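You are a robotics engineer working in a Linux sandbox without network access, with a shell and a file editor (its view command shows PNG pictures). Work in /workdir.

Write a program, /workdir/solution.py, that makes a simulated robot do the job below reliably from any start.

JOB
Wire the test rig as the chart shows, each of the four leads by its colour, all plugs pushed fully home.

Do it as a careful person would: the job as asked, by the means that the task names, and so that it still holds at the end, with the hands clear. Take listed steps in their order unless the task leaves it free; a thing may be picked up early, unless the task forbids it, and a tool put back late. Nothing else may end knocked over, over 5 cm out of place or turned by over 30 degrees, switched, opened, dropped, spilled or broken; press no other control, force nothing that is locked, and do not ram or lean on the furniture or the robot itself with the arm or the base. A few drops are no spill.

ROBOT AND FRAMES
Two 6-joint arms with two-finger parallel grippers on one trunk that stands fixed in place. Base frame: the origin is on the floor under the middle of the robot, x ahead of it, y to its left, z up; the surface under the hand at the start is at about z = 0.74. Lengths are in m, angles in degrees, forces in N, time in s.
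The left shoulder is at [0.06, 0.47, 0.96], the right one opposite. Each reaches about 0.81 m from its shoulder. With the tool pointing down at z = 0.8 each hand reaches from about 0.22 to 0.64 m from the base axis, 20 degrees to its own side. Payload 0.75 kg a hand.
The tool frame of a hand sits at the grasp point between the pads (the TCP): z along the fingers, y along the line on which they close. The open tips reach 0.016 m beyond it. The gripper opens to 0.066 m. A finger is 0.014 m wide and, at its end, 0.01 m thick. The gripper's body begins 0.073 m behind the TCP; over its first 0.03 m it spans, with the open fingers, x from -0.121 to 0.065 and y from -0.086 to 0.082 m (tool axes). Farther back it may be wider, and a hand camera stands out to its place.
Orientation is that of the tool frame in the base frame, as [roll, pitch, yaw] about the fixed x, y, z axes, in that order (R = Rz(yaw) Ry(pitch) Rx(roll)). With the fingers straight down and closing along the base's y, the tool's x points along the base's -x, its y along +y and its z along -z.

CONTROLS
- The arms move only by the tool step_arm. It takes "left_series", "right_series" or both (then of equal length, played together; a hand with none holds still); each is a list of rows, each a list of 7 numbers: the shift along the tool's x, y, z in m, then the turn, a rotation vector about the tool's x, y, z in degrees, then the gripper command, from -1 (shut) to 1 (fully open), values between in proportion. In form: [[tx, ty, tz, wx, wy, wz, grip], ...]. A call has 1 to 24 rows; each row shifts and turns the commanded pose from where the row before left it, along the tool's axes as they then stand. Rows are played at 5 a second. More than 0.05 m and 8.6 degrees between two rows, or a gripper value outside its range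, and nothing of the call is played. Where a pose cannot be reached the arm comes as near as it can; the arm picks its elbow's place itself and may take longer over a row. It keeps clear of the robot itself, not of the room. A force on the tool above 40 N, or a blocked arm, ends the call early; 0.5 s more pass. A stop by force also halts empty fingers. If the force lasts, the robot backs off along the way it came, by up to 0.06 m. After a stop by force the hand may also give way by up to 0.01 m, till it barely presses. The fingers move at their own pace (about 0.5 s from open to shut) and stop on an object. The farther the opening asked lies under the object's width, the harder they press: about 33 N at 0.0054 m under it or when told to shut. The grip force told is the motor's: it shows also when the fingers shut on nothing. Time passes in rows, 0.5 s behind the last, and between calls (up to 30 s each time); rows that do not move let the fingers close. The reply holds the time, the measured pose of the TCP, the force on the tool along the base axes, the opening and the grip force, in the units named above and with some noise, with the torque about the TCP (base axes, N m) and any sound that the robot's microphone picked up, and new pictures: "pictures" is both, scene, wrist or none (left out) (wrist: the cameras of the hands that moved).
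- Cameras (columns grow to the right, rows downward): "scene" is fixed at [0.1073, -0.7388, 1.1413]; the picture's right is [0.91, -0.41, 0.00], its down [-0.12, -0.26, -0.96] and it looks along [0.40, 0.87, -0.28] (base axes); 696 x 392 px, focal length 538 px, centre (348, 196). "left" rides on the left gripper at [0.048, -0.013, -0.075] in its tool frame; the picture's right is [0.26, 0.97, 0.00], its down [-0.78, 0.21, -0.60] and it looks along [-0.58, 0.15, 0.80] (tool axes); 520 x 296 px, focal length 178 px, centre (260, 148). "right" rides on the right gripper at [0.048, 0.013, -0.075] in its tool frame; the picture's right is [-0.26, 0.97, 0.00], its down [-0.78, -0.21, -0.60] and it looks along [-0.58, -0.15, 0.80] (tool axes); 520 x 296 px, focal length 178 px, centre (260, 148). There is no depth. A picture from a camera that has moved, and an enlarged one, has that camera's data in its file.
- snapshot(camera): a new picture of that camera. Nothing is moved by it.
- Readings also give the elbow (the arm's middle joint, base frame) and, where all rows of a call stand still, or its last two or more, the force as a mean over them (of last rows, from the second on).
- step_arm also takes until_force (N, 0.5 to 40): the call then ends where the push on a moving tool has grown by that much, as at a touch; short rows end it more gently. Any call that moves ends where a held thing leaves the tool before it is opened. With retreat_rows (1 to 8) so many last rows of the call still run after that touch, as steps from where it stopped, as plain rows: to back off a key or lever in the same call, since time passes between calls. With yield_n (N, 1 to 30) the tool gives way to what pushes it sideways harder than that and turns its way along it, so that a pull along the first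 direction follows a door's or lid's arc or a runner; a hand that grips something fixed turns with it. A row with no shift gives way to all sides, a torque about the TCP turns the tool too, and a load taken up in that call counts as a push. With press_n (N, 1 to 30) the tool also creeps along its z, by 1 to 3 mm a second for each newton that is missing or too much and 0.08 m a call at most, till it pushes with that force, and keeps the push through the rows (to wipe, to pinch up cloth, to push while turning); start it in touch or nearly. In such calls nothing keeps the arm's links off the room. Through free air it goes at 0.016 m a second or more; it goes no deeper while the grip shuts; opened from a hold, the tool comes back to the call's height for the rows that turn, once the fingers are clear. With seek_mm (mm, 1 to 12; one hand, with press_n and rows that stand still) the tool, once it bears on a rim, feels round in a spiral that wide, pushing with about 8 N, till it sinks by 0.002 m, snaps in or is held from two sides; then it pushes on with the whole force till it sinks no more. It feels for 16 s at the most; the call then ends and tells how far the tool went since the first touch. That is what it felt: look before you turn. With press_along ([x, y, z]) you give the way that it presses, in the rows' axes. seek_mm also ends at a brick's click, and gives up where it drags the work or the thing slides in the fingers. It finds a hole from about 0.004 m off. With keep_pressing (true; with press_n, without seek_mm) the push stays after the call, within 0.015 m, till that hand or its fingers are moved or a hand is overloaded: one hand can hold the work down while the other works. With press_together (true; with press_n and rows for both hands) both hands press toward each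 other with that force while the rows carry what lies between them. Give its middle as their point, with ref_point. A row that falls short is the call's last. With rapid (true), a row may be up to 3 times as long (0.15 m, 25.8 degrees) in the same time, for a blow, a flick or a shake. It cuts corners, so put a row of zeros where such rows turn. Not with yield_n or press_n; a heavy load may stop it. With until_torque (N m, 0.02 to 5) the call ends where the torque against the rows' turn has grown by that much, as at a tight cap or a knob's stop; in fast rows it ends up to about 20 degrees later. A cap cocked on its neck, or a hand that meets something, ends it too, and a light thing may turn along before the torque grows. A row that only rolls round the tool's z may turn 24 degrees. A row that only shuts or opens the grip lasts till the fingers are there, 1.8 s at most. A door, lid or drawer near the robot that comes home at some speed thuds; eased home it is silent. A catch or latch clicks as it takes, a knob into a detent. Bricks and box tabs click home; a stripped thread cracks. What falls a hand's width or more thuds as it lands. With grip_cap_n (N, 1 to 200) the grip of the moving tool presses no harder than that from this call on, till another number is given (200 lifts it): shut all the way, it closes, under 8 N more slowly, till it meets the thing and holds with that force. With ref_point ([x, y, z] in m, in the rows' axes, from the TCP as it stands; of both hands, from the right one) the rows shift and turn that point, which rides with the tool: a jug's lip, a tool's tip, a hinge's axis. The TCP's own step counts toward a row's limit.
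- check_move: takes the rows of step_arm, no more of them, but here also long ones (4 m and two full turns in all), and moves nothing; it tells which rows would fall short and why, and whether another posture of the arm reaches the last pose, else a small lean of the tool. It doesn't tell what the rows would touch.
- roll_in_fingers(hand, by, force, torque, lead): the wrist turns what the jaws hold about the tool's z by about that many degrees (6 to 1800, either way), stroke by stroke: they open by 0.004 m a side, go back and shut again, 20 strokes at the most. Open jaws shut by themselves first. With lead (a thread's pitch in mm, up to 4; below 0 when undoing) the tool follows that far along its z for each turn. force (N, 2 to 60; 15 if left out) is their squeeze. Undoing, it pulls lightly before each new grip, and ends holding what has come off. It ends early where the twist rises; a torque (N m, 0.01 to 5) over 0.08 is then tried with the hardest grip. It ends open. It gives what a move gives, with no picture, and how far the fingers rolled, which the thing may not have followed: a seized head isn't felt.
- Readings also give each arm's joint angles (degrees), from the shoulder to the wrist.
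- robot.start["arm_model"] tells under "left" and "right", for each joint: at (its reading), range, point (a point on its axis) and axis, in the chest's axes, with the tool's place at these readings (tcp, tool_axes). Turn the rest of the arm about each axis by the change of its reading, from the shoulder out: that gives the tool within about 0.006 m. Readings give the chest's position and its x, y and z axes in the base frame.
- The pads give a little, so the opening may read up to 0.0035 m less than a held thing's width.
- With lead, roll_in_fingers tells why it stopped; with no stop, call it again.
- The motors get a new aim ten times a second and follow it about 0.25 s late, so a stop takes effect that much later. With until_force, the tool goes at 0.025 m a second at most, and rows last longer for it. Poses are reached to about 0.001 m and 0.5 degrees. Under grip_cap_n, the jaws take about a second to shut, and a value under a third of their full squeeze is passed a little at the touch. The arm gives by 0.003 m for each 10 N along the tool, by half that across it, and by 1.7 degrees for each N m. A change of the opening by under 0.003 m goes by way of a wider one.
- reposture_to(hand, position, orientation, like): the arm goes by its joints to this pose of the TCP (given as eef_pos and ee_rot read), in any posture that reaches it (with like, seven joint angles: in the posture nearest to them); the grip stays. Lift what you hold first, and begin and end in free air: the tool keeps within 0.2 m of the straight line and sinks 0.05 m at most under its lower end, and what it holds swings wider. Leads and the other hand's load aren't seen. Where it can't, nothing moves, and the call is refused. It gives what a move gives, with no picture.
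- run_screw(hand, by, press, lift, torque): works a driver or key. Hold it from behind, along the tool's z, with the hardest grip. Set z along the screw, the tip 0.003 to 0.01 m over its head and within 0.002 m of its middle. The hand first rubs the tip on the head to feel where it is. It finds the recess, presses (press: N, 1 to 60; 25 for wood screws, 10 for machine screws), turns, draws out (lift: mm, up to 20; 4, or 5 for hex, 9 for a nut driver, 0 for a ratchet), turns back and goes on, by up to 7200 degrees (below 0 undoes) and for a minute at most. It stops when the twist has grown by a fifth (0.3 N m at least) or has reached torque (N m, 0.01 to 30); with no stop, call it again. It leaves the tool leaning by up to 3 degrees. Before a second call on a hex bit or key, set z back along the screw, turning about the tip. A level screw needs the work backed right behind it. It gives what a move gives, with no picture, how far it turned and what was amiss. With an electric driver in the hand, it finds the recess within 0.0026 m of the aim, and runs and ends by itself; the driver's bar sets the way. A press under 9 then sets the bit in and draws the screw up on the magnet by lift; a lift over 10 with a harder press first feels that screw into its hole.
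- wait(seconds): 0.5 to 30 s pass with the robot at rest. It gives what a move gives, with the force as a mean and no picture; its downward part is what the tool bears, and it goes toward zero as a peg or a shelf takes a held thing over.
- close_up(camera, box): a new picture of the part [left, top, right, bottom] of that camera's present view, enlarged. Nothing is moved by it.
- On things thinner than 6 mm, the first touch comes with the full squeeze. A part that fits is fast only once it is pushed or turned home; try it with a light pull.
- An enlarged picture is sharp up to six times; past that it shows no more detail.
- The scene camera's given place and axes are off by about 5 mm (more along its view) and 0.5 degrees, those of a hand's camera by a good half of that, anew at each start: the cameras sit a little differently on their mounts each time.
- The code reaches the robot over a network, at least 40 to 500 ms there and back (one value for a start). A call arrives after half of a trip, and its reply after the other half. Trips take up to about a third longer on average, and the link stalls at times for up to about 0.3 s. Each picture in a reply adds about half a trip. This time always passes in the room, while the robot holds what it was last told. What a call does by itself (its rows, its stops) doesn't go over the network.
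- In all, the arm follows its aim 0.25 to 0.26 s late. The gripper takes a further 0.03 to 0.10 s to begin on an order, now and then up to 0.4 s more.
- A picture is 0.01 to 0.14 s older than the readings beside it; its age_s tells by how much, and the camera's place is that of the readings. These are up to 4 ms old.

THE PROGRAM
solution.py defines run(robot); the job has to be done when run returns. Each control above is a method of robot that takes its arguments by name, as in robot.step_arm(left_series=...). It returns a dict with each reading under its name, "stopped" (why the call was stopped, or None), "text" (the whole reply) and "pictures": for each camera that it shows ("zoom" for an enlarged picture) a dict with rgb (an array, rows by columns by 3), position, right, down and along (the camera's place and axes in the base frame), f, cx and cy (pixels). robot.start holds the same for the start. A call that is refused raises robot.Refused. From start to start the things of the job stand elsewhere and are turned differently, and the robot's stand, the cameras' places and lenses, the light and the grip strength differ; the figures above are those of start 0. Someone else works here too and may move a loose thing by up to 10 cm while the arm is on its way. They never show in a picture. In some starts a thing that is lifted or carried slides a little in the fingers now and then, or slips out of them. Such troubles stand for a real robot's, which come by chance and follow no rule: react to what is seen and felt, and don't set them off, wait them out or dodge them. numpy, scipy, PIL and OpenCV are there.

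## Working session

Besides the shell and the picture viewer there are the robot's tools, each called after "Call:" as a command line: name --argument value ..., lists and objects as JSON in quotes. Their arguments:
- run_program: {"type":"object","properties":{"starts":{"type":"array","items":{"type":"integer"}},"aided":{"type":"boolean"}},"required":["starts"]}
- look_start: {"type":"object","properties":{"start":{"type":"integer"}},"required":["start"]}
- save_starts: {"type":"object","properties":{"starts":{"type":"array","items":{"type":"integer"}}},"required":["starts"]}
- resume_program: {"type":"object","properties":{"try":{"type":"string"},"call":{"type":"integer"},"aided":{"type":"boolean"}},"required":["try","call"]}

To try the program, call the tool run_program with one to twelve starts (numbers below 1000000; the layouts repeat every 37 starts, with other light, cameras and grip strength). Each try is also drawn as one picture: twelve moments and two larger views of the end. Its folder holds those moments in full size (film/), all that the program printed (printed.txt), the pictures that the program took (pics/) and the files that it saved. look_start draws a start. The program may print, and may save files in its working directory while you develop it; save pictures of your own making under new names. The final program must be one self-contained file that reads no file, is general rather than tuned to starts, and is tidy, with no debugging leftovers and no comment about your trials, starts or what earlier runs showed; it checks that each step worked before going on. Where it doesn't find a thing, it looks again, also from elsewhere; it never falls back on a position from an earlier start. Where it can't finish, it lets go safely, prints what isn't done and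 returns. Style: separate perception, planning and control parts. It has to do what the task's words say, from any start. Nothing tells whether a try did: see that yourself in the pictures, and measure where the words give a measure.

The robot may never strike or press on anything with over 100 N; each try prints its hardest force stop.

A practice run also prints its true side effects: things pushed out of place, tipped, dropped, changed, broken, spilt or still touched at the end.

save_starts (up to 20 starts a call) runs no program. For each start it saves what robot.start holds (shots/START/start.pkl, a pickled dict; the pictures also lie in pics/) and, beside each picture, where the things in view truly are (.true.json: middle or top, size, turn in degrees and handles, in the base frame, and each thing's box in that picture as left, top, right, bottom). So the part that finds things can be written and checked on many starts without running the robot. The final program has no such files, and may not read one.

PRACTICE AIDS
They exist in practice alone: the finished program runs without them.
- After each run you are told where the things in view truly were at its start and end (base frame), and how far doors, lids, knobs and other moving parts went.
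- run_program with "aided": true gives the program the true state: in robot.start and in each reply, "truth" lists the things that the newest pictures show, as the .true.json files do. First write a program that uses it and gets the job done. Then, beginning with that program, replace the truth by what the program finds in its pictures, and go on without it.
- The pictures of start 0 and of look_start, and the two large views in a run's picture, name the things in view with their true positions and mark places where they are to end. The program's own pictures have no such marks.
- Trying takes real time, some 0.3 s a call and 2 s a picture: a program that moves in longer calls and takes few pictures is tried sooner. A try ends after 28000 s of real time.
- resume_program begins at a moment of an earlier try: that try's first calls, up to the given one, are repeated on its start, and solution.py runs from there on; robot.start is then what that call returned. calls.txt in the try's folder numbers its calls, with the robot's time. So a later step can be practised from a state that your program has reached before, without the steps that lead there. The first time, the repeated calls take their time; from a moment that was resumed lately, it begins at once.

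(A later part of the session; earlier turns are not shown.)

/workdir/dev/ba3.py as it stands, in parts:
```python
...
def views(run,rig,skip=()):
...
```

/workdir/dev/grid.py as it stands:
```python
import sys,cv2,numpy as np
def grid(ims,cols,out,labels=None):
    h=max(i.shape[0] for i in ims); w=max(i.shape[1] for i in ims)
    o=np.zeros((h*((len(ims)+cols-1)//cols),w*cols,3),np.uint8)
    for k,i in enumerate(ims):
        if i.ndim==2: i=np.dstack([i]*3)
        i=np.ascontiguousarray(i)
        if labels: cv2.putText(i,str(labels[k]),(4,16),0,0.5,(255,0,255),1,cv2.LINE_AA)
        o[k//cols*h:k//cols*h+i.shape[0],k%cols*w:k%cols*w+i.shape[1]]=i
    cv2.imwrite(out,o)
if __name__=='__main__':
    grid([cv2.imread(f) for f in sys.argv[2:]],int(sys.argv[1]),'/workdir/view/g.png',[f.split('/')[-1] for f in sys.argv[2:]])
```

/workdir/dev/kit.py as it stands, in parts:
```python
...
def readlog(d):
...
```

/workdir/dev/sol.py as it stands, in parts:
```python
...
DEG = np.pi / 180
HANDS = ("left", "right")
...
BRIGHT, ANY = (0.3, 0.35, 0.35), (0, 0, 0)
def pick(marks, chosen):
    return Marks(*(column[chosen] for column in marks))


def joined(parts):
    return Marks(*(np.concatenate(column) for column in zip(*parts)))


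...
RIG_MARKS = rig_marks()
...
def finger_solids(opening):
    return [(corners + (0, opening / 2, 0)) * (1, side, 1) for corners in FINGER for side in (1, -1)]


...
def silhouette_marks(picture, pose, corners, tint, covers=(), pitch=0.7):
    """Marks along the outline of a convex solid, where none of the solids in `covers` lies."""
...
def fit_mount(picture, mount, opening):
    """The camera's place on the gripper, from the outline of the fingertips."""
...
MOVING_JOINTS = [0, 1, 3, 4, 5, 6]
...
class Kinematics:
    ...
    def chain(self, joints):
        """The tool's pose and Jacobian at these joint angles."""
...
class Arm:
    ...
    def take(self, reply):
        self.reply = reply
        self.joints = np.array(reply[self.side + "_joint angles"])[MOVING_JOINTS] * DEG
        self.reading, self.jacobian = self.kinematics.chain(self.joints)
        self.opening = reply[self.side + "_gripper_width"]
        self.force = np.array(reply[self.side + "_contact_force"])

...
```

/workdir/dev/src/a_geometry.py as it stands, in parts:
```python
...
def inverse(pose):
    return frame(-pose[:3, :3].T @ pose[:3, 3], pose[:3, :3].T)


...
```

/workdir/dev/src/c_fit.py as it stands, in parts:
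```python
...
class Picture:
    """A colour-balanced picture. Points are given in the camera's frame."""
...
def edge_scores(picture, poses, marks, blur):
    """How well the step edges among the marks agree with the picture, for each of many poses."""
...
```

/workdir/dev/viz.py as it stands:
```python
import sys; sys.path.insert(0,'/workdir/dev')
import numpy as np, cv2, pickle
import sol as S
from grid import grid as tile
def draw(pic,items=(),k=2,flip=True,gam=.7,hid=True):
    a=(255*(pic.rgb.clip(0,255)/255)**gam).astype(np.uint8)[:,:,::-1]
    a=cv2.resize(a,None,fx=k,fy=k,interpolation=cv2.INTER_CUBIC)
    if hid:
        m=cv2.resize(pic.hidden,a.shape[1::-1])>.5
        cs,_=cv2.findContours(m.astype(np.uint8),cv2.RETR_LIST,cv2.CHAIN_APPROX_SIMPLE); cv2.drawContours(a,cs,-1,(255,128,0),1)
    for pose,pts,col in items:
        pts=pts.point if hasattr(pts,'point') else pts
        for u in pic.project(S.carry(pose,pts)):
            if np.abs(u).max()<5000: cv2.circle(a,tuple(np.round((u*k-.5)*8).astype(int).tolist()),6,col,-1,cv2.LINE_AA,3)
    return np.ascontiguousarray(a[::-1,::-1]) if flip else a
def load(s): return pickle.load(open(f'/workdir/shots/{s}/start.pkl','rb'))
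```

Call:
run_program --starts '[2,8,9,19,24,29,30,36]' --aided true

```text
start 2: the program ran to its end; ended at 21 s after 20 calls; force stops 0; side effects: none; picture: runs/013_start2/film.png
truly, at the start (base frame, m): red test lead middle [0.287, 0.12, 0.743]; red banana plug middle [0.383, 0.176, 0.745], turned -77.0 degrees; red banana plug middle [0.405, 0.112, 0.745], turned -83.0 degrees; black test lead middle [0.303, 0.143, 0.746]; black banana plug middle [0.398, 0.151, 0.745], turned 106.0 degrees; black banana plug middle [0.405, 0.091, 0.746], turned 59.0 degrees; white test lead middle [0.306, 0.024, 0.742]; white wide plug middle [0.414, 0.009, 0.744], turned -111.0 degrees; white narrow plug middle [0.389, -0.049, 0.743], turned -114.0 degrees; orange test lead middle [0.278, -0.2, 0.742]; orange wide plug middle [0.344, -0.11, 0.744], turned -53.0 degrees; orange narrow plug middle [0.382, -0.162, 0.743], turned -53.0 degrees; small mid-frame middle [0.421, -0.386, 0.754], turned -90.0 degrees; black contact bar middle [0.435, 0.49, 0.751], turned -90.0 degrees; yellow torch module middle [0.5, 0.49, 0.751], turned -90.0 degrees; yellow-banded battery middle [0.567, -0.386, 0.753], turned -90.0 degrees
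truly, at the end (base frame, m): red test lead middle [0.287, 0.12, 0.743]; red banana plug middle [0.383, 0.176, 0.745], turned -77.0 degrees; red banana plug middle [0.405, 0.112, 0.745], turned -83.0 degrees; black test lead middle [0.303, 0.143, 0.746]; black banana plug middle [0.398, 0.151, 0.745], turned 106.0 degrees; black banana plug middle [0.405, 0.091, 0.746], turned 59.0 degrees; white test lead middle [0.306, 0.024, 0.742]; white wide plug middle [0.414, 0.009, 0.744], turned -111.0 degrees; white narrow plug middle [0.389, -0.049, 0.743], turned -114.0 degrees; orange test lead middle [0.278, -0.2, 0.742]; orange wide plug middle [0.344, -0.11, 0.744], turned -53.0 degrees; orange narrow plug middle [0.382, -0.162, 0.743], turned -53.0 degrees; black contact bar middle [0.435, 0.49, 0.751], turned -90.0 degrees; green charger board middle [0.435, 0.56, 0.755], turned -90.0 degrees; small mid-frame middle [0.421, -0.386, 0.754], turned -90.0 degrees; white lower shell middle [0.315, 0.675, 0.747], turned -90.0 degrees
left True [ 53.4 -11.8 -78.5] [np.float64(0.72), 345, np.float64(0.68), 408] [ 0.3 -0.5 -0.7 -1.2  0.7 -4.7]
right True [ 45.9  13.3 -74.8] [np.float64(0.89), 415, np.float64(0.96), 278] [ 0.4 -0.2 -0.2 -1.  -0.4 -1.5]

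start 8: the program ran to its end; ended at 26 s after 20 calls; force stops 0; side effects: none; picture: runs/013_start8/film.png
truly, at the start (base frame, m): red test lead middle [0.302, 0.278, 0.743]; red banana plug middle [0.416, 0.28, 0.745], turned -106.0 degrees; red banana plug middle [0.399, 0.218, 0.745], turned -106.0 degrees; black test lead middle [0.261, 0.083, 0.743]; black banana plug middle [0.369, 0.123, 0.745], turned -86.0 degrees; black banana plug middle [0.373, 0.059, 0.745], turned -86.0 degrees; white test lead middle [0.259, -0.084, 0.742]; white wide plug middle [0.363, -0.044, 0.744], turned -86.0 degrees; white narrow plug middle [0.367, -0.108, 0.743], turned -86.0 degrees; orange test lead middle [0.289, -0.174, 0.742]; orange wide plug middle [0.398, -0.156, 0.744], turned -98.0 degrees; orange narrow plug middle [0.389, -0.219, 0.743], turned -98.0 degrees; wiring chart middle [0.699, -0.009, 0.873], turned -89.0 degrees; small mid-frame middle [0.371, -0.436, 0.754], turned -90.0 degrees; black contact bar middle [0.385, 0.44, 0.751], turned -90.0 degrees; yellow-banded battery middle [0.517, -0.436, 0.753], turned -90.0 degrees
truly, at the end (base frame, m): red test lead middle [0.302, 0.278, 0.743]; red banana plug middle [0.416, 0.28, 0.745], turned -106.0 degrees; red banana plug middle [0.399, 0.218, 0.745], turned -106.0 degrees; black test lead middle [0.261, 0.083, 0.743]; black banana plug middle [0.369, 0.123, 0.745], turned -86.0 degrees; black banana plug middle [0.373, 0.059, 0.745], turned -86.0 degrees; white test lead middle [0.259, -0.084, 0.742]; white wide plug middle [0.363, -0.044, 0.744], turned -86.0 degrees; white narrow plug middle [0.367, -0.108, 0.743], turned -86.0 degrees; orange test lead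 middle [0.289, -0.174, 0.742]; orange wide plug middle [0.398, -0.156, 0.744], turned -98.0 degrees; orange narrow plug middle [0.389, -0.219, 0.743], turned -98.0 degrees; black contact bar middle [0.385, 0.44, 0.751], turned -90.0 degrees; green charger board middle [0.385, 0.51, 0.755], turned -90.0 degrees; small mid-frame middle [0.371, -0.436, 0.754], turned -90.0 degrees; white lower shell middle [0.265, 0.625, 0.747], turned -90.0 degrees
left True [ 45.3  -8.7 -62.2] [np.float64(0.83), 336, np.float64(0.78), 449] [ 0.1 -0.7 -0.6  0.7  1.4 -2.7]
right False [ 41.9  11.5 -67.6] [np.float64(0.78), 344, np.float64(0.89), 229] [-0.6 -1.3 -0.8  4.1 -0.1  2.3]

start 9: the program ran to its end; ended at 21 s after 20 calls; force stops 0; side effects: none; picture: runs/013_start9/film.png
truly, at the start (base frame, m): red test lead middle [0.359, 0.241, 0.743]; red banana plug middle [0.438, 0.324, 0.745], turned -60.0 degrees; red banana plug middle [0.47, 0.268, 0.745], turned -60.0 degrees; black test lead middle [0.309, 0.043, 0.743]; black banana plug middle [0.392, 0.119, 0.745], turned -64.0 degrees; black banana plug middle [0.423, 0.066, 0.745], turned -66.0 degrees; white test lead middle [0.288, -0.028, 0.744]; white wide plug middle [0.4, -0.056, 0.744], turned -115.0 degrees; white narrow plug middle [0.374, -0.065, 0.743], turned -94.0 degrees; orange test lead middle [0.37, -0.17, 0.742]; orange wide plug middle [0.48, -0.178, 0.744], turned -111.0 degrees; orange narrow plug middle [0.457, -0.238, 0.743], turned -111.0 degrees; small mid-frame middle [0.421, -0.386, 0.754], turned -90.0 degrees; black contact bar middle [0.435, 0.49, 0.751], turned -90.0 degrees; wiring chart middle [0.752, 0.015, 0.873], turned -91.0 degrees; yellow-banded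 battery middle [0.567, -0.386, 0.753], turned -90.0 degrees
truly, at the end (base frame, m): red test lead middle [0.359, 0.241, 0.743]; red banana plug middle [0.438, 0.324, 0.745], turned -60.0 degrees; red banana plug middle [0.47, 0.268, 0.745], turned -60.0 degrees; black test lead middle [0.309, 0.043, 0.743]; black banana plug middle [0.392, 0.119, 0.745], turned -64.0 degrees; black banana plug middle [0.423, 0.066, 0.745], turned -66.0 degrees; white test lead middle [0.288, -0.028, 0.744]; white wide plug middle [0.4, -0.056, 0.744], turned -115.0 degrees; white narrow plug middle [0.374, -0.065, 0.743], turned -94.0 degrees; orange test lead middle [0.37, -0.17, 0.742]; orange wide plug middle [0.48, -0.178, 0.744], turned -111.0 degrees; orange narrow plug middle [0.457, -0.238, 0.743], turned -111.0 degrees; black contact bar middle [0.435, 0.49, 0.751], turned -90.0 degrees; green charger board middle [0.435, 0.56, 0.755], turned -90.0 degrees; small mid-frame middle [0.421, -0.386, 0.754], turned -90.0 degrees; white lower shell middle [0.315, 0.675, 0.747], turned -90.0 degrees
left True [ 44.9 -10.8 -74.4] [np.float64(0.82), 322, np.float64(0.78), 420] [ 0.2 -0.2 -0.6  0.1 -1.4 -0.7]
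right True [ 49.3  10.8 -79. ] [np.float64(0.9), 419, np.float64(0.94), 297] [-0.2  0.1  0.  -0.7  0.5  0.5]

start 19: the program ran to its end; ended at 20 s after 20 calls; force stops 0; side effects: none; picture: runs/013_start19/film.png
truly, at the start (base frame, m): red test lead middle [0.415, 0.418, 0.743]; red banana plug middle [0.528, 0.437, 0.745], turned -97.0 degrees; red banana plug middle [0.52, 0.373, 0.745], turned -97.0 degrees; black test lead middle [0.393, 0.202, 0.743]; black banana plug middle [0.499, 0.244, 0.745], turned -84.0 degrees; black banana plug middle [0.506, 0.181, 0.745], turned -84.0 degrees; white test lead middle [0.41, 0.025, 0.742]; white wide plug middle [0.498, 0.093, 0.744], turned -69.0 degrees; white narrow plug middle [0.52, 0.032, 0.743], turned -69.0 degrees; orange test lead middle [0.322, -0.024, 0.743]; orange wide plug middle [0.424, 0.019, 0.745], turned -83.0 degrees; orange narrow plug middle [0.43, -0.044, 0.743], turned -84.0 degrees; small mid-frame middle [0.471, -0.286, 0.754], turned -90.0 degrees; pocketed screen frame middle [0.471, -0.378, 0.754], turned -90.0 degrees; yellow-banded battery middle [0.617, -0.286, 0.753], turned -90.0 degrees
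truly, at the end (base frame, m): red test lead middle [0.415, 0.418, 0.743]; red banana plug middle [0.528, 0.437, 0.745], turned -97.0 degrees; red banana plug middle [0.52, 0.373, 0.745], turned -97.0 degrees; black test lead middle [0.393, 0.202, 0.743]; black banana plug middle [0.499, 0.244, 0.745], turned -84.0 degrees; black banana plug middle [0.506, 0.181, 0.745], turned -84.0 degrees; white test lead middle [0.41, 0.025, 0.742]; white wide plug middle [0.498, 0.093, 0.744], turned -69.0 degrees; white narrow plug middle [0.52, 0.032, 0.743], turned -69.0 degrees; orange test lead middle [0.322, -0.024, 0.743]; orange wide plug middle [0.424, 0.019, 0.745], turned -83.0 degrees; orange narrow plug middle [0.43, -0.044, 0.743], turned -84.0 degrees; small mid-frame middle [0.471, -0.286, 0.754], turned -90.0 degrees; green charger board middle [0.485, 0.66, 0.755], turned -90.0 degrees; pocketed screen frame middle [0.471, -0.378, 0.754], turned -90.0 degrees; yellow-banded battery middle [0.617, -0.286, 0.753], turned -90.0 degrees
left True [ 45.2 -10.8 -76.6] [np.float64(0.74), 204, np.float64(0.68), 337] [-0.2 -0.5 -0.4  0.9  2.2  1.1]
right True [ 43.1  11.1 -65.3] [np.float64(0.72), 418, np.float64(0.82), 172] [ 0.  -1.2 -0.3 -0.9 -0.4  1.8]

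start 24: the program ran to its end; ended at 25 s after 20 calls; force stops 0; side effects: none; picture: runs/013_start24/film.png
truly, at the start (base frame, m): red test lead middle [0.314, 0.138, 0.743]; red banana plug middle [0.421, 0.177, 0.745], turned -86.0 degrees; red banana plug middle [0.425, 0.114, 0.745], turned -86.0 degrees; black test lead middle [0.313, 0.108, 0.743]; black banana plug middle [0.42, 0.149, 0.745], turned -86.0 degrees; black banana plug middle [0.425, 0.085, 0.745], turned -87.0 degrees; white test lead middle [0.305, -0.004, 0.742]; white wide plug middle [0.414, 0.015, 0.744], turned -97.0 degrees; white narrow plug middle [0.406, -0.049, 0.743], turned -97.0 degrees; orange test lead middle [0.365, -0.19, 0.742]; orange wide plug middle [0.454, -0.123, 0.744], turned -70.0 degrees; orange narrow plug middle [0.476, -0.184, 0.743], turned -70.0 degrees; black contact bar middle [0.435, 0.49, 0.751], turned -90.0 degrees; small mid-frame middle [0.421, -0.386, 0.754], turned -90.0 degrees; yellow torch module middle [0.5, 0.49, 0.751], turned -90.0 degrees; green charger board middle [0.435, 0.56, 0.755], turned -90.0 degrees
truly, at the end (base frame, m): red test lead middle [0.314, 0.138, 0.743]; red banana plug middle [0.421, 0.177, 0.745], turned -86.0 degrees; red banana plug middle [0.425, 0.114, 0.745], turned -86.0 degrees; black test lead middle [0.313, 0.108, 0.743]; black banana plug middle [0.42, 0.149, 0.745], turned -86.0 degrees; black banana plug middle [0.425, 0.085, 0.745], turned -87.0 degrees; white test lead middle [0.305, -0.004, 0.742]; white wide plug middle [0.414, 0.015, 0.744], turned -97.0 degrees; white narrow plug middle [0.406, -0.049, 0.743], turned -97.0 degrees; orange test lead middle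 [0.365, -0.19, 0.742]; orange wide plug middle [0.454, -0.123, 0.744], turned -70.0 degrees; orange narrow plug middle [0.476, -0.184, 0.743], turned -70.0 degrees; black contact bar middle [0.435, 0.49, 0.751], turned -90.0 degrees; green charger board middle [0.435, 0.56, 0.755], turned -90.0 degrees; yellow torch module middle [0.5, 0.49, 0.751], turned -90.0 degrees; small mid-frame middle [0.421, -0.386, 0.754], turned -90.0 degrees
left True [ 44.4 -11.7 -69. ] [np.float64(0.84), 271, np.float64(0.82), 436] [-0.4 -0.9 -0.4  1.8  1.3  0.5]
right True [ 43.8  12.7 -67.9] [np.float64(0.76), 318, np.float64(0.86), 235] [-0.6 -1.1 -0.9  2.8  2.4  2.7]

start 29: the program ran to its end; ended at 28 s after 20 calls; force stops 0; side effects: none; picture: runs/013_start29/film.png
truly, at the start (base frame, m): red test lead middle [0.388, 0.398, 0.743]; red banana plug middle [0.499, 0.372, 0.745], turned -120.0 degrees; red banana plug middle [0.467, 0.316, 0.745], turned -120.0 degrees; black test lead middle [0.351, 0.162, 0.743]; black banana plug middle [0.46, 0.196, 0.745], turned -89.0 degrees; black banana plug middle [0.461, 0.132, 0.745], turned -89.0 degrees; white test lead middle [0.356, 0.068, 0.742]; white wide plug middle [0.463, 0.097, 0.744], turned -91.0 degrees; white narrow plug middle [0.461, 0.033, 0.743], turned -91.0 degrees; orange test lead middle [0.393, -0.107, 0.742]; orange wide plug middle [0.48, -0.037, 0.744], turned -68.0 degrees; orange narrow plug middle [0.504, -0.097, 0.743], turned -68.0 degrees; black contact bar middle [0.485, 0.54, 0.751], turned -90.0 degrees; small mid-frame middle [0.471, -0.336, 0.754], turned -90.0 degrees; yellow torch module middle [0.55, 0.54, 0.751], turned -90.0 degrees; green charger board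 middle [0.485, 0.61, 0.755], turned -90.0 degrees
truly, at the end (base frame, m): red test lead middle [0.388, 0.398, 0.743]; red banana plug middle [0.499, 0.372, 0.745], turned -120.0 degrees; red banana plug middle [0.467, 0.316, 0.745], turned -120.0 degrees; black test lead middle [0.351, 0.162, 0.743]; black banana plug middle [0.46, 0.196, 0.745], turned -89.0 degrees; black banana plug middle [0.461, 0.132, 0.745], turned -89.0 degrees; white test lead middle [0.356, 0.068, 0.742]; white wide plug middle [0.463, 0.097, 0.744], turned -91.0 degrees; white narrow plug middle [0.461, 0.033, 0.743], turned -91.0 degrees; orange test lead middle [0.393, -0.107, 0.742]; orange wide plug middle [0.48, -0.037, 0.744], turned -68.0 degrees; orange narrow plug middle [0.504, -0.097, 0.743], turned -68.0 degrees; small mid-frame middle [0.471, -0.336, 0.754], turned -90.0 degrees; black contact bar middle [0.485, 0.54, 0.751], turned -90.0 degrees; green charger board middle [0.485, 0.61, 0.755], turned -90.0 degrees; yellow torch module middle [0.55, 0.54, 0.751], turned -90.0 degrees
left True [ 49.6 -12.8 -75.3] [np.float64(0.81), 322, np.float64(0.72), 413] [ 0.1 -0.5 -0.5  0.6  0.4 -1.8]
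right True [ 47.3   9.9 -74.4] [np.float64(0.84), 284, np.float64(0.93), 248] [-0.1 -0.4  0.2  1.2  1.1 -2.8]

start 30: the program ran to its end; ended at 23 s after 20 calls; force stops 0; side effects: none; picture: runs/013_start30/film.png
truly, at the start (base frame, m): red test lead middle [0.286, 0.337, 0.743]; red banana plug middle [0.399, 0.348, 0.745], turned -101.0 degrees; red banana plug middle [0.387, 0.285, 0.745], turned -101.0 degrees; black test lead middle [0.348, 0.299, 0.743]; black banana plug middle [0.461, 0.283, 0.745], turned -114.0 degrees; black banana plug middle [0.434, 0.224, 0.745], turned -114.0 degrees; white test lead middle [0.227, 0.171, 0.742]; white wide plug middle [0.33, 0.21, 0.744], turned -86.0 degrees; white narrow plug middle [0.334, 0.147, 0.743], turned -86.0 degrees; orange test lead middle [0.337, -0.105, 0.742]; orange wide plug middle [0.429, -0.043, 0.744], turned -73.0 degrees; orange narrow plug middle [0.447, -0.104, 0.743], turned -73.0 degrees; small mid-frame middle [0.421, -0.286, 0.754], turned -90.0 degrees; black contact bar middle [0.435, 0.59, 0.751], turned -90.0 degrees; yellow-banded battery middle [0.567, -0.286, 0.753], turned -90.0 degrees; green charger board middle [0.435, 0.66, 0.755], turned -90.0 degrees
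truly, at the end (base frame, m): red test lead middle [0.286, 0.337, 0.743]; red banana plug middle [0.399, 0.348, 0.745], turned -101.0 degrees; red banana plug middle [0.387, 0.285, 0.745], turned -101.0 degrees; black test lead middle [0.348, 0.299, 0.743]; black banana plug middle [0.461, 0.283, 0.745], turned -114.0 degrees; black banana plug middle [0.434, 0.224, 0.745], turned -114.0 degrees; white test lead middle [0.227, 0.171, 0.742]; white wide plug middle [0.33, 0.21, 0.744], turned -86.0 degrees; white narrow plug middle [0.334, 0.147, 0.743], turned -86.0 degrees; orange test lead middle [0.337, -0.105, 0.742]; orange wide plug middle [0.429, -0.043, 0.744], turned -73.0 degrees; orange narrow plug middle [0.447, -0.104, 0.743], turned -73.0 degrees; small mid-frame middle [0.421, -0.286, 0.754], turned -90.0 degrees; black contact bar middle [0.435, 0.59, 0.751], turned -90.0 degrees; green charger board middle [0.435, 0.66, 0.755], turned -90.0 degrees; pocketed screen frame middle [0.421, -0.378, 0.754], turned -90.0 degrees
left True [ 46.7 -12.  -68.3] [np.float64(0.88), 373, np.float64(0.79), 433] [-0.1 -0.5 -0.9  1.5  1.3  0.1]
right True [ 48.6  10.9 -71.5] [np.float64(0.89), 382, np.float64(0.95), 287] [-0.2 -0.1 -0.1  0.5  0.1  0.8]

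start 36: the program ran to its end; ended at 20 s after 20 calls; force stops 0; side effects: none; picture: runs/013_start36/film.png
truly, at the start (base frame, m): red test lead middle [0.24, 0.159, 0.743]; red banana plug middle [0.354, 0.165, 0.745], turned -103.0 degrees; red banana plug middle [0.339, 0.103, 0.745], turned -104.0 degrees; black test lead middle [0.332, 0.111, 0.743]; black banana plug middle [0.447, 0.109, 0.745], turned -108.0 degrees; black banana plug middle [0.428, 0.047, 0.745], turned -108.0 degrees; white test lead middle [0.31, -0.032, 0.742]; white wide plug middle [0.42, -0.02, 0.744], turned -100.0 degrees; white narrow plug middle [0.408, -0.083, 0.743], turned -100.0 degrees; orange test lead middle [0.218, -0.154, 0.742]; orange wide plug middle [0.304, -0.088, 0.744], turned -70.0 degrees; orange narrow plug middle [0.328, -0.138, 0.743], turned -65.0 degrees; black contact bar middle [0.435, 0.49, 0.751], turned -90.0 degrees; small mid-frame middle [0.421, -0.386, 0.754], turned -90.0 degrees; green charger board middle [0.435, 0.56, 0.755], turned -90.0 degrees
truly, at the end (base frame, m): red test lead middle [0.24, 0.159, 0.743]; red banana plug middle [0.354, 0.165, 0.745], turned -103.0 degrees; red banana plug middle [0.339, 0.103, 0.745], turned -104.0 degrees; black test lead middle [0.332, 0.111, 0.743]; black banana plug middle [0.447, 0.109, 0.745], turned -108.0 degrees; black banana plug middle [0.428, 0.047, 0.745], turned -108.0 degrees; white test lead middle [0.31, -0.032, 0.742]; white wide plug middle [0.42, -0.02, 0.744], turned -100.0 degrees; white narrow plug middle [0.408, -0.083, 0.743], turned -100.0 degrees; orange test lead middle [0.218, -0.154, 0.742]; orange wide plug middle [0.304, -0.088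, 0.744], turned -70.0 degrees; orange narrow plug middle [0.328, -0.138, 0.743], turned -65.0 degrees; small mid-frame middle [0.421, -0.386, 0.754], turned -90.0 degrees; white lower shell middle [0.315, 0.675, 0.747], turned -90.0 degrees; pocketed screen frame middle [0.421, -0.478, 0.754], turned -90.0 degrees; yellow-banded battery middle [0.567, -0.386, 0.753], turned -90.0 degrees
left True [ 41.6 -13.3 -66.4] [np.float64(0.84), 288, np.float64(0.8), 409] [-0.2 -0.6 -0.7  2.2 -0.1  0.5]
right True [ 51.1  13.3 -78.4] [np.float64(0.83), 392, np.float64(0.93), 305] [ 0.2 -0.3 -0.1  2.3 -0.5 -2.8]
```

```bash
cd /workdir; cat > dev/t5.py <<'EOF'
import sys; sys.path.insert(0,'/workdir/dev')
from viz import *; import glob
ims=[]
for d in sorted(glob.glob('/workdir/runs/0[12]*/views.pkl'))[1:]:
    rig,tr,out=pickle.load(open(d,'rb'))
    if len(ims)<8: ims+=[draw(o[4],[(S.inverse(o[1]),S.RIG_MARKS.point[::3],(0,0,255))],k=1,gam=1) for o in out][:4 if not ims else 0]
    ims+=[draw(o[5],k=1,gam=1) for o in out]
tile(ims[:24],4,'/workdir/view/g.png'); tile(ims[24:],4,'/workdir/view/h.png')
EOF
python dev/t5.py
```

```text
(no output)
```

View /workdir/view/g.png

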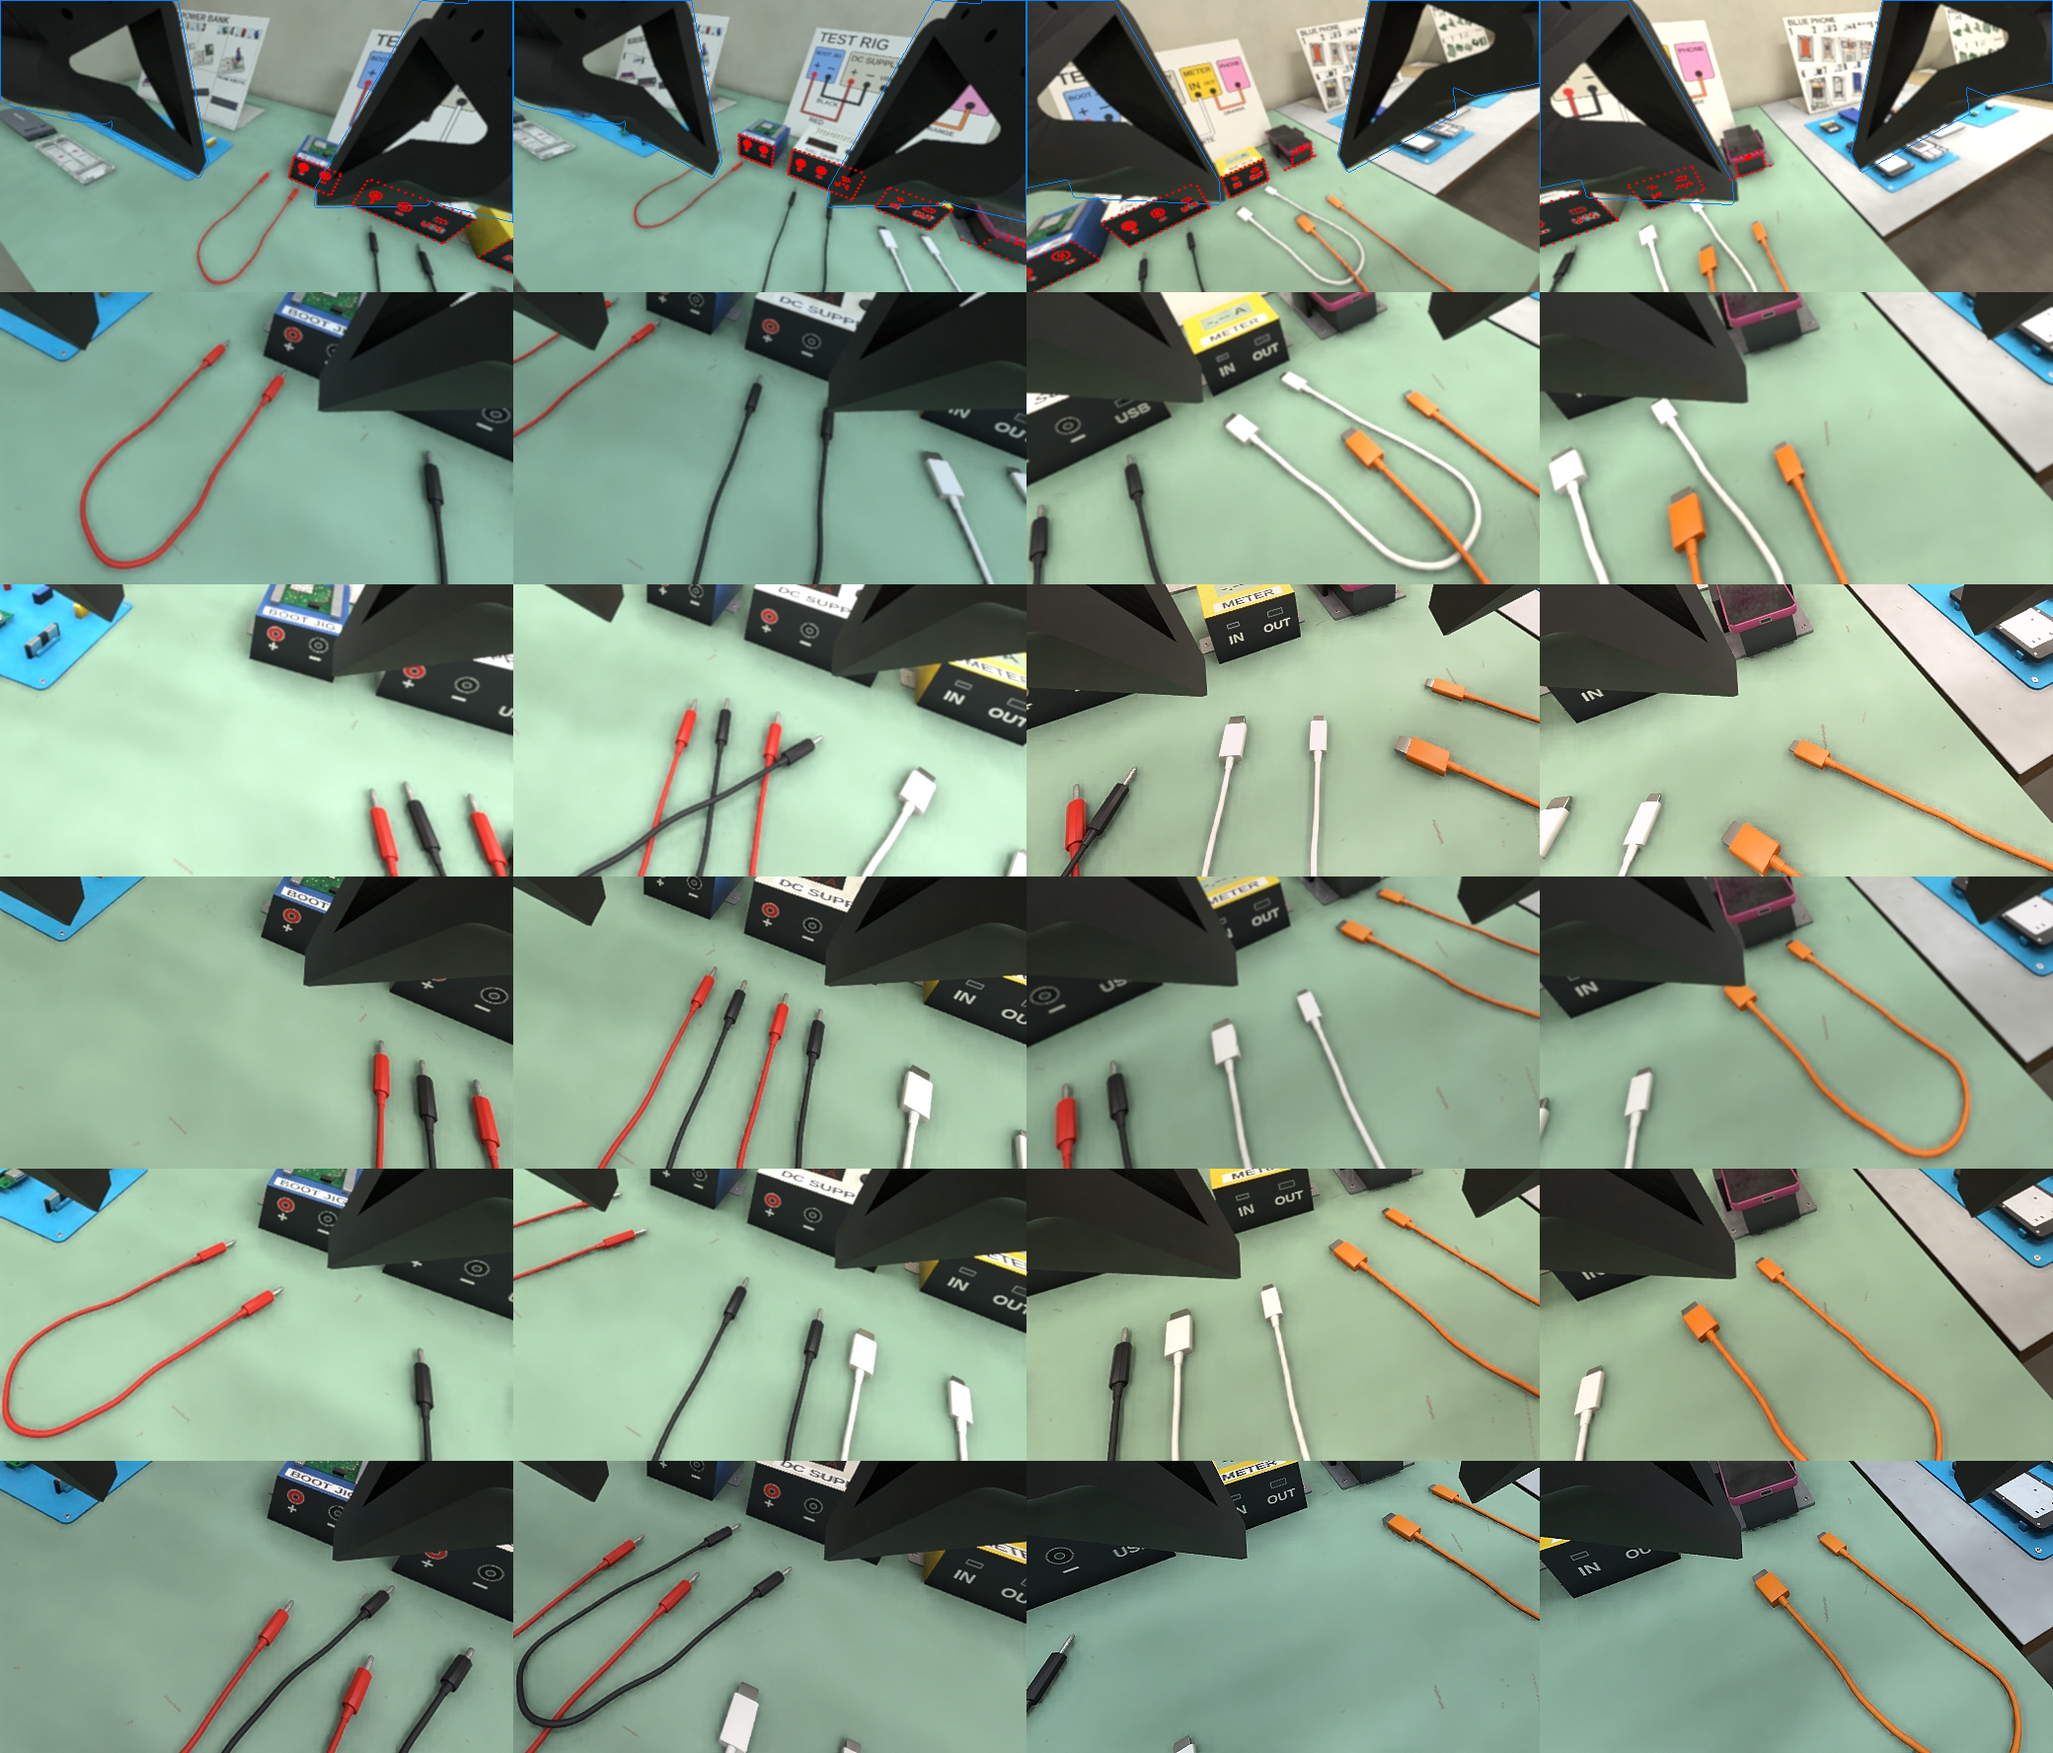

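```bash
cd /workdir; cat > dev/t6.py <<'EOF'
import sys; sys.path.insert(0,'/workdir/dev')
from viz import *; from sol import *; import glob,kit
np.set_printoptions(precision=1,suppress=True,linewidth=200)
ims=[]
for d in sorted(glob.glob('/workdir/runs/013*')):
    rig,tr,out=pickle.load(open(d+'/views.pkl','rb')); L=kit.readlog(d); st=L[0][2]
    for h in HANDS:
        k=Kinematics(st,h); M0=inverse(k.chain(np.array(st[h+'_joint angles'])[MOVING_JOINTS]*DEG)[0])@Picture(st['pictures'][h]).given_pose
        o=[o for o in out if o[0]==h]; r=[]
        for v in o:
            w=v[4]; w.hidden[:]=0; f=fit_mount(w,M0,v[3]); r.append((inverse(f.pose)[:3,3]*1e3,round(float(f.share),2)))
        print(d[-7:],h,w.focal,'given',M0[:3,3]*1e3,'shut',o[0][2][:3,3]*1e3,'open',v[3],*r)
        if len(ims)<12:
            z=Picture([r for n,k_,r in L if n=='close_up' and k_['camera']==h][1]['pictures']['zoom']); g=inverse(o[0][2])
            ims.append(draw(z,[(g,joined([silhouette_marks(z,g,s,BRIGHT) for s in finger_solids(0)[:2]]),(0,0,255))],k=1))
tile(ims,4,'/workdir/view/g.png')
EOF
python dev/t6.py
```

```text
start19 left 178.4 given [ 47.4 -13.7 -73.6] shut [ 45.2 -10.8 -76.6] open 0.0661 (array([ 45. , -10.9, -75.7]), 0.87) (array([ 45. , -10.9, -75.7]), 0.85)
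start19 right 178.4 given [ 48.8  12.8 -74.4] shut [ 43.1  11.1 -65.3] open 0.0657 (array([ 45.2,  12.7, -70.2]), 0.83) (array([ 45.2,  12.8, -70.7]), 0.9)
_start2 left 178.4 given [ 47.3 -13.2 -75.6] shut [ 53.4 -11.8 -78.5] open 0.0659 (array([ 52.7, -11.5, -76.6]), 0.84) (array([ 52.7, -11.5, -76.5]), 0.79)
_start2 right 178.4 given [ 49.3  12.6 -73.6] shut [ 45.9  13.3 -74.8] open 0.0662 (array([ 45.6,  13.2, -73.7]), 0.91) (array([ 45.6,  13.2, -73.8]), 0.92)
start24 left 178.4 given [ 48.2 -12.4 -75.7] shut [ 44.4 -11.7 -69. ] open 0.0659 (array([ 46.4, -13.2, -73.7]), 0.86) (array([ 46.3, -13.2, -73.7]), 0.87)
start24 right 178.4 given [ 47.4  12.3 -74.2] shut [ 43.8  12.7 -67.9] open 0.066 (array([ 45.9,  14.3, -72.9]), 0.87) (array([ 45.8,  14.3, -73. ]), 0.81)
start29 left 178.4 given [ 48.2 -12.3 -75.5] shut [ 49.6 -12.8 -75.3] open 0.0658 (array([ 49. , -12.6, -73.7]), 0.81) (array([ 49. , -12.6, -73.7]), 0.81)
start29 right 178.4 given [ 47.2  11.8 -76.1] shut [ 47.3   9.9 -74.4] open 0.0658 (array([ 47. ,   9.8, -73.5]), 0.9) (array([ 47.1,   9.8, -73.5]), 0.92)
start30 left 178.4 given [ 48.7 -12.  -76.1] shut [ 46.7 -12.  -68.3] open 0.0661 (array([ 49.1, -13.7, -74.3]), 0.88) (array([ 49.2, -13.7, -74.4]), 0.83)
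start30 right 178.4 given [ 47.5  13.4 -76.5] shut [ 48.6  10.9 -71.5] open 0.0661 (array([ 50.8,  12.4, -76.7]), 0.85) (array([ 50.8,  12.4, -76.7]), 0.85)
start36 left 178.4 given [ 47.5 -12.7 -75.4] shut [ 41.6 -13.3 -66.4] open 0.066 (array([ 43.2, -14.8, -72.1]), 0.79) (array([ 43.1, -14.8, -72.1]), 0.85)
start36 right 178.4 given [ 48.3  13.8 -75. ] shut [ 51.1  13.3 -78.4] open 0.0661 (array([ 51. ,  13.2, -78.1]), 0.97) (array([ 51.1,  13.1, -78. ]), 0.85)
_start8 left 178.4 given [ 48.9 -11.7 -74.3] shut [ 45.3  -8.7 -62.2] open 0.0659 (array([ 47.5, -10.3, -67.2]), 0.83) (array([ 47.5, -10.3, -67.1]), 0.86)
_start8 right 178.4 given [ 49.1  12.6 -73. ] shut [ 41.9  11.5 -67.6] open 0.0658 (array([ 43.8,  13. , -72.2]), 0.84) (array([ 43.8,  13. , -72.2]), 0.92)
_start9 left 178.4 given [ 48.4 -13.9 -73.7] shut [ 44.9 -10.8 -74.4] open 0.0658 (array([ 44.6, -10.5, -73. ]), 0.87) (array([ 44.5, -10.5, -73. ]), 0.85)
_start9 right 178.4 given [ 48.8  13.1 -74.4] shut [ 49.3  10.8 -79. ] open 0.0659 (array([ 48.8,  10.6, -77.8]), 0.82) (array([ 48.8,  10.6, -77.8]), 0.88)
```

View /workdir/view/g.png

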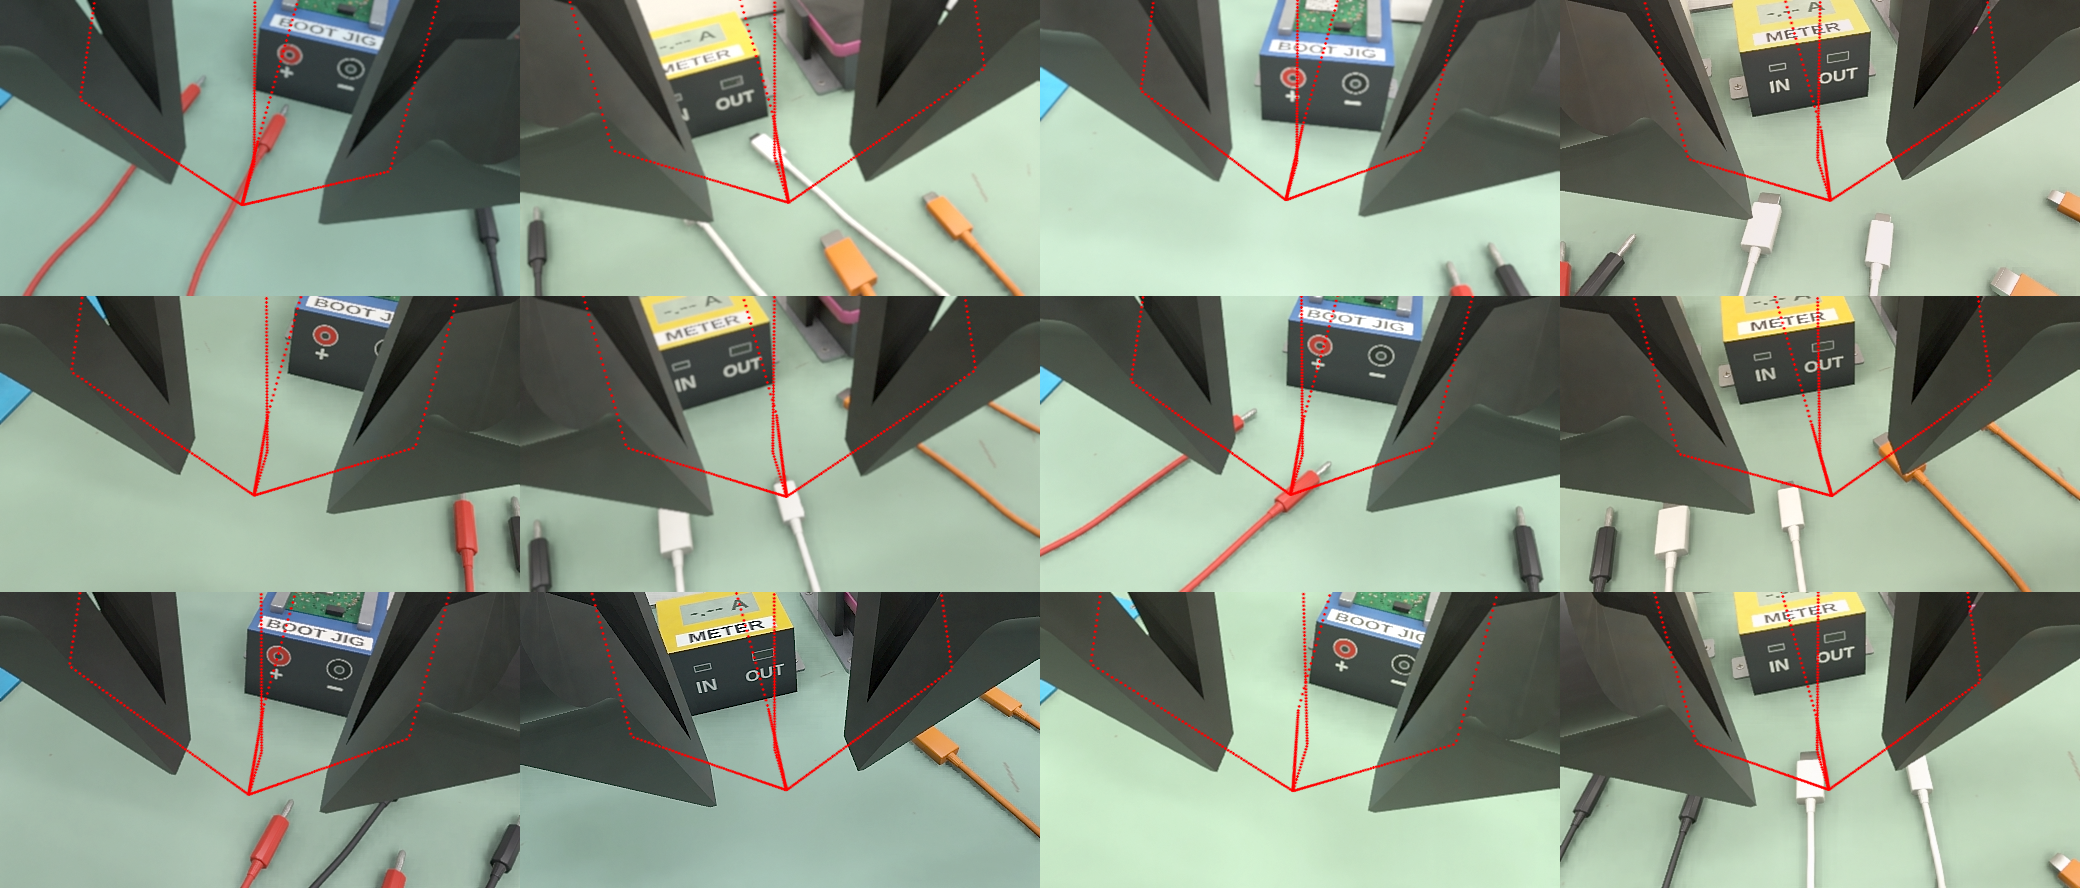

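```bash
cd /workdir; cat > dev/t6.py <<'EOF'
import sys; sys.path.insert(0,'/workdir/dev')
from viz import *; from sol import *; import glob,kit
np.set_printoptions(precision=1,suppress=True,linewidth=200)
ims=[]
for d in sorted(glob.glob('/workdir/runs/013*')):
    rig,tr,out=pickle.load(open(d+'/views.pkl','rb')); L=kit.readlog(d); st=L[0][2]
    for h in HANDS:
        k=Kinematics(st,h); M0=inverse(k.chain(np.array(st[h+'_joint angles'])[MOVING_JOINTS]*DEG)[0])@Picture(st['pictures'][h]).given_pose
        v=[o for o in out if o[0]==h][0]; w=v[4]; w.hidden[:]=0; M=inverse(fit_mount(w,M0,v[3]).pose)
        i=[i for i,(n,k_,r) in enumerate(L) if n=='close_up' and k_['camera']==h][1]; z=Picture(L[i][2]['pictures']['zoom'])
        op=np.arange(.026,.04,.00025); g=inverse(M)
        sc=[edge_scores(z,np.array([g]),(lambda m:pick(m,m.point[:,2]>-.015))(joined([silhouette_marks(z,g,s,BRIGHT) for s in finger_solids(o)[:2]])),1.5)[0] for o in op]
        f0=fit_mount(Picture(st['pictures'][h]),M0,st[h+'_gripper_width'])
        print(d[-7:],h,'read',L[i-2][2][h+'_gripper_width'],'seen',op[np.argmax(sc)].round(4),M[:3,3]*1e3,'start pic',inverse(f0.pose)[:3,3]*1e3,round(f0.share,2))
EOF
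python dev/t6.py
```

```text
start19 left read 0.033 seen 0.0332 [ 45.  -10.9 -75.7] start pic [ 44.9 -10.9 -75.6] 0.98
start19 right read 0.0328 seen 0.033 [ 45.2  12.7 -70.2] start pic [ 45.4  12.9 -71. ] 0.92
_start2 left read 0.0332 seen 0.033 [ 52.7 -11.5 -76.6] start pic [ 52.8 -11.5 -76.7] 0.91
_start2 right read 0.0332 seen 0.033 [ 45.6  13.2 -73.7] start pic [ 45.5  13.1 -73.4] 0.9
start24 left read 0.0332 seen 0.033 [ 46.4 -13.2 -73.7] start pic [ 46.5 -13.2 -74. ] 0.94
start24 right read 0.0329 seen 0.0332 [ 45.9  14.3 -72.9] start pic [ 45.9  14.4 -73.2] 0.95
start29 left read 0.0331 seen 0.0332 [ 49.  -12.6 -73.7] start pic [ 49.1 -12.6 -74. ] 0.94
start29 right read 0.0329 seen 0.0328 [ 47.    9.8 -73.5] start pic [ 47.2   9.8 -73.7] 0.99
start30 left read 0.0328 seen 0.0332 [ 49.1 -13.7 -74.3] start pic [ 49.3 -13.8 -74.7] 0.9
start30 right read 0.0331 seen 0.0332 [ 50.8  12.4 -76.7] start pic [ 50.9  12.4 -76.8] 0.93
start36 left read 0.0331 seen 0.0332 [ 43.2 -14.8 -72.1] start pic [ 43.2 -14.8 -72.3] 0.94
start36 right read 0.0329 seen 0.033 [ 51.   13.2 -78.1] start pic [ 51.1  13.1 -78. ] 1.0
_start8 left read 0.0333 seen 0.033 [ 47.5 -10.3 -67.2] start pic [ 47.7 -10.3 -67.4] 0.96
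_start8 right read 0.033 seen 0.033 [ 43.8  13.  -72.2] start pic [ 44.2  13.1 -73.3] 0.96
_start9 left read 0.033 seen 0.0328 [ 44.6 -10.5 -73. ] start pic [ 44.5 -10.6 -73.2] 0.92
_start9 right read 0.0331 seen 0.033 [ 48.8  10.6 -77.8] start pic [ 49.   10.7 -78.3] 0.99
```

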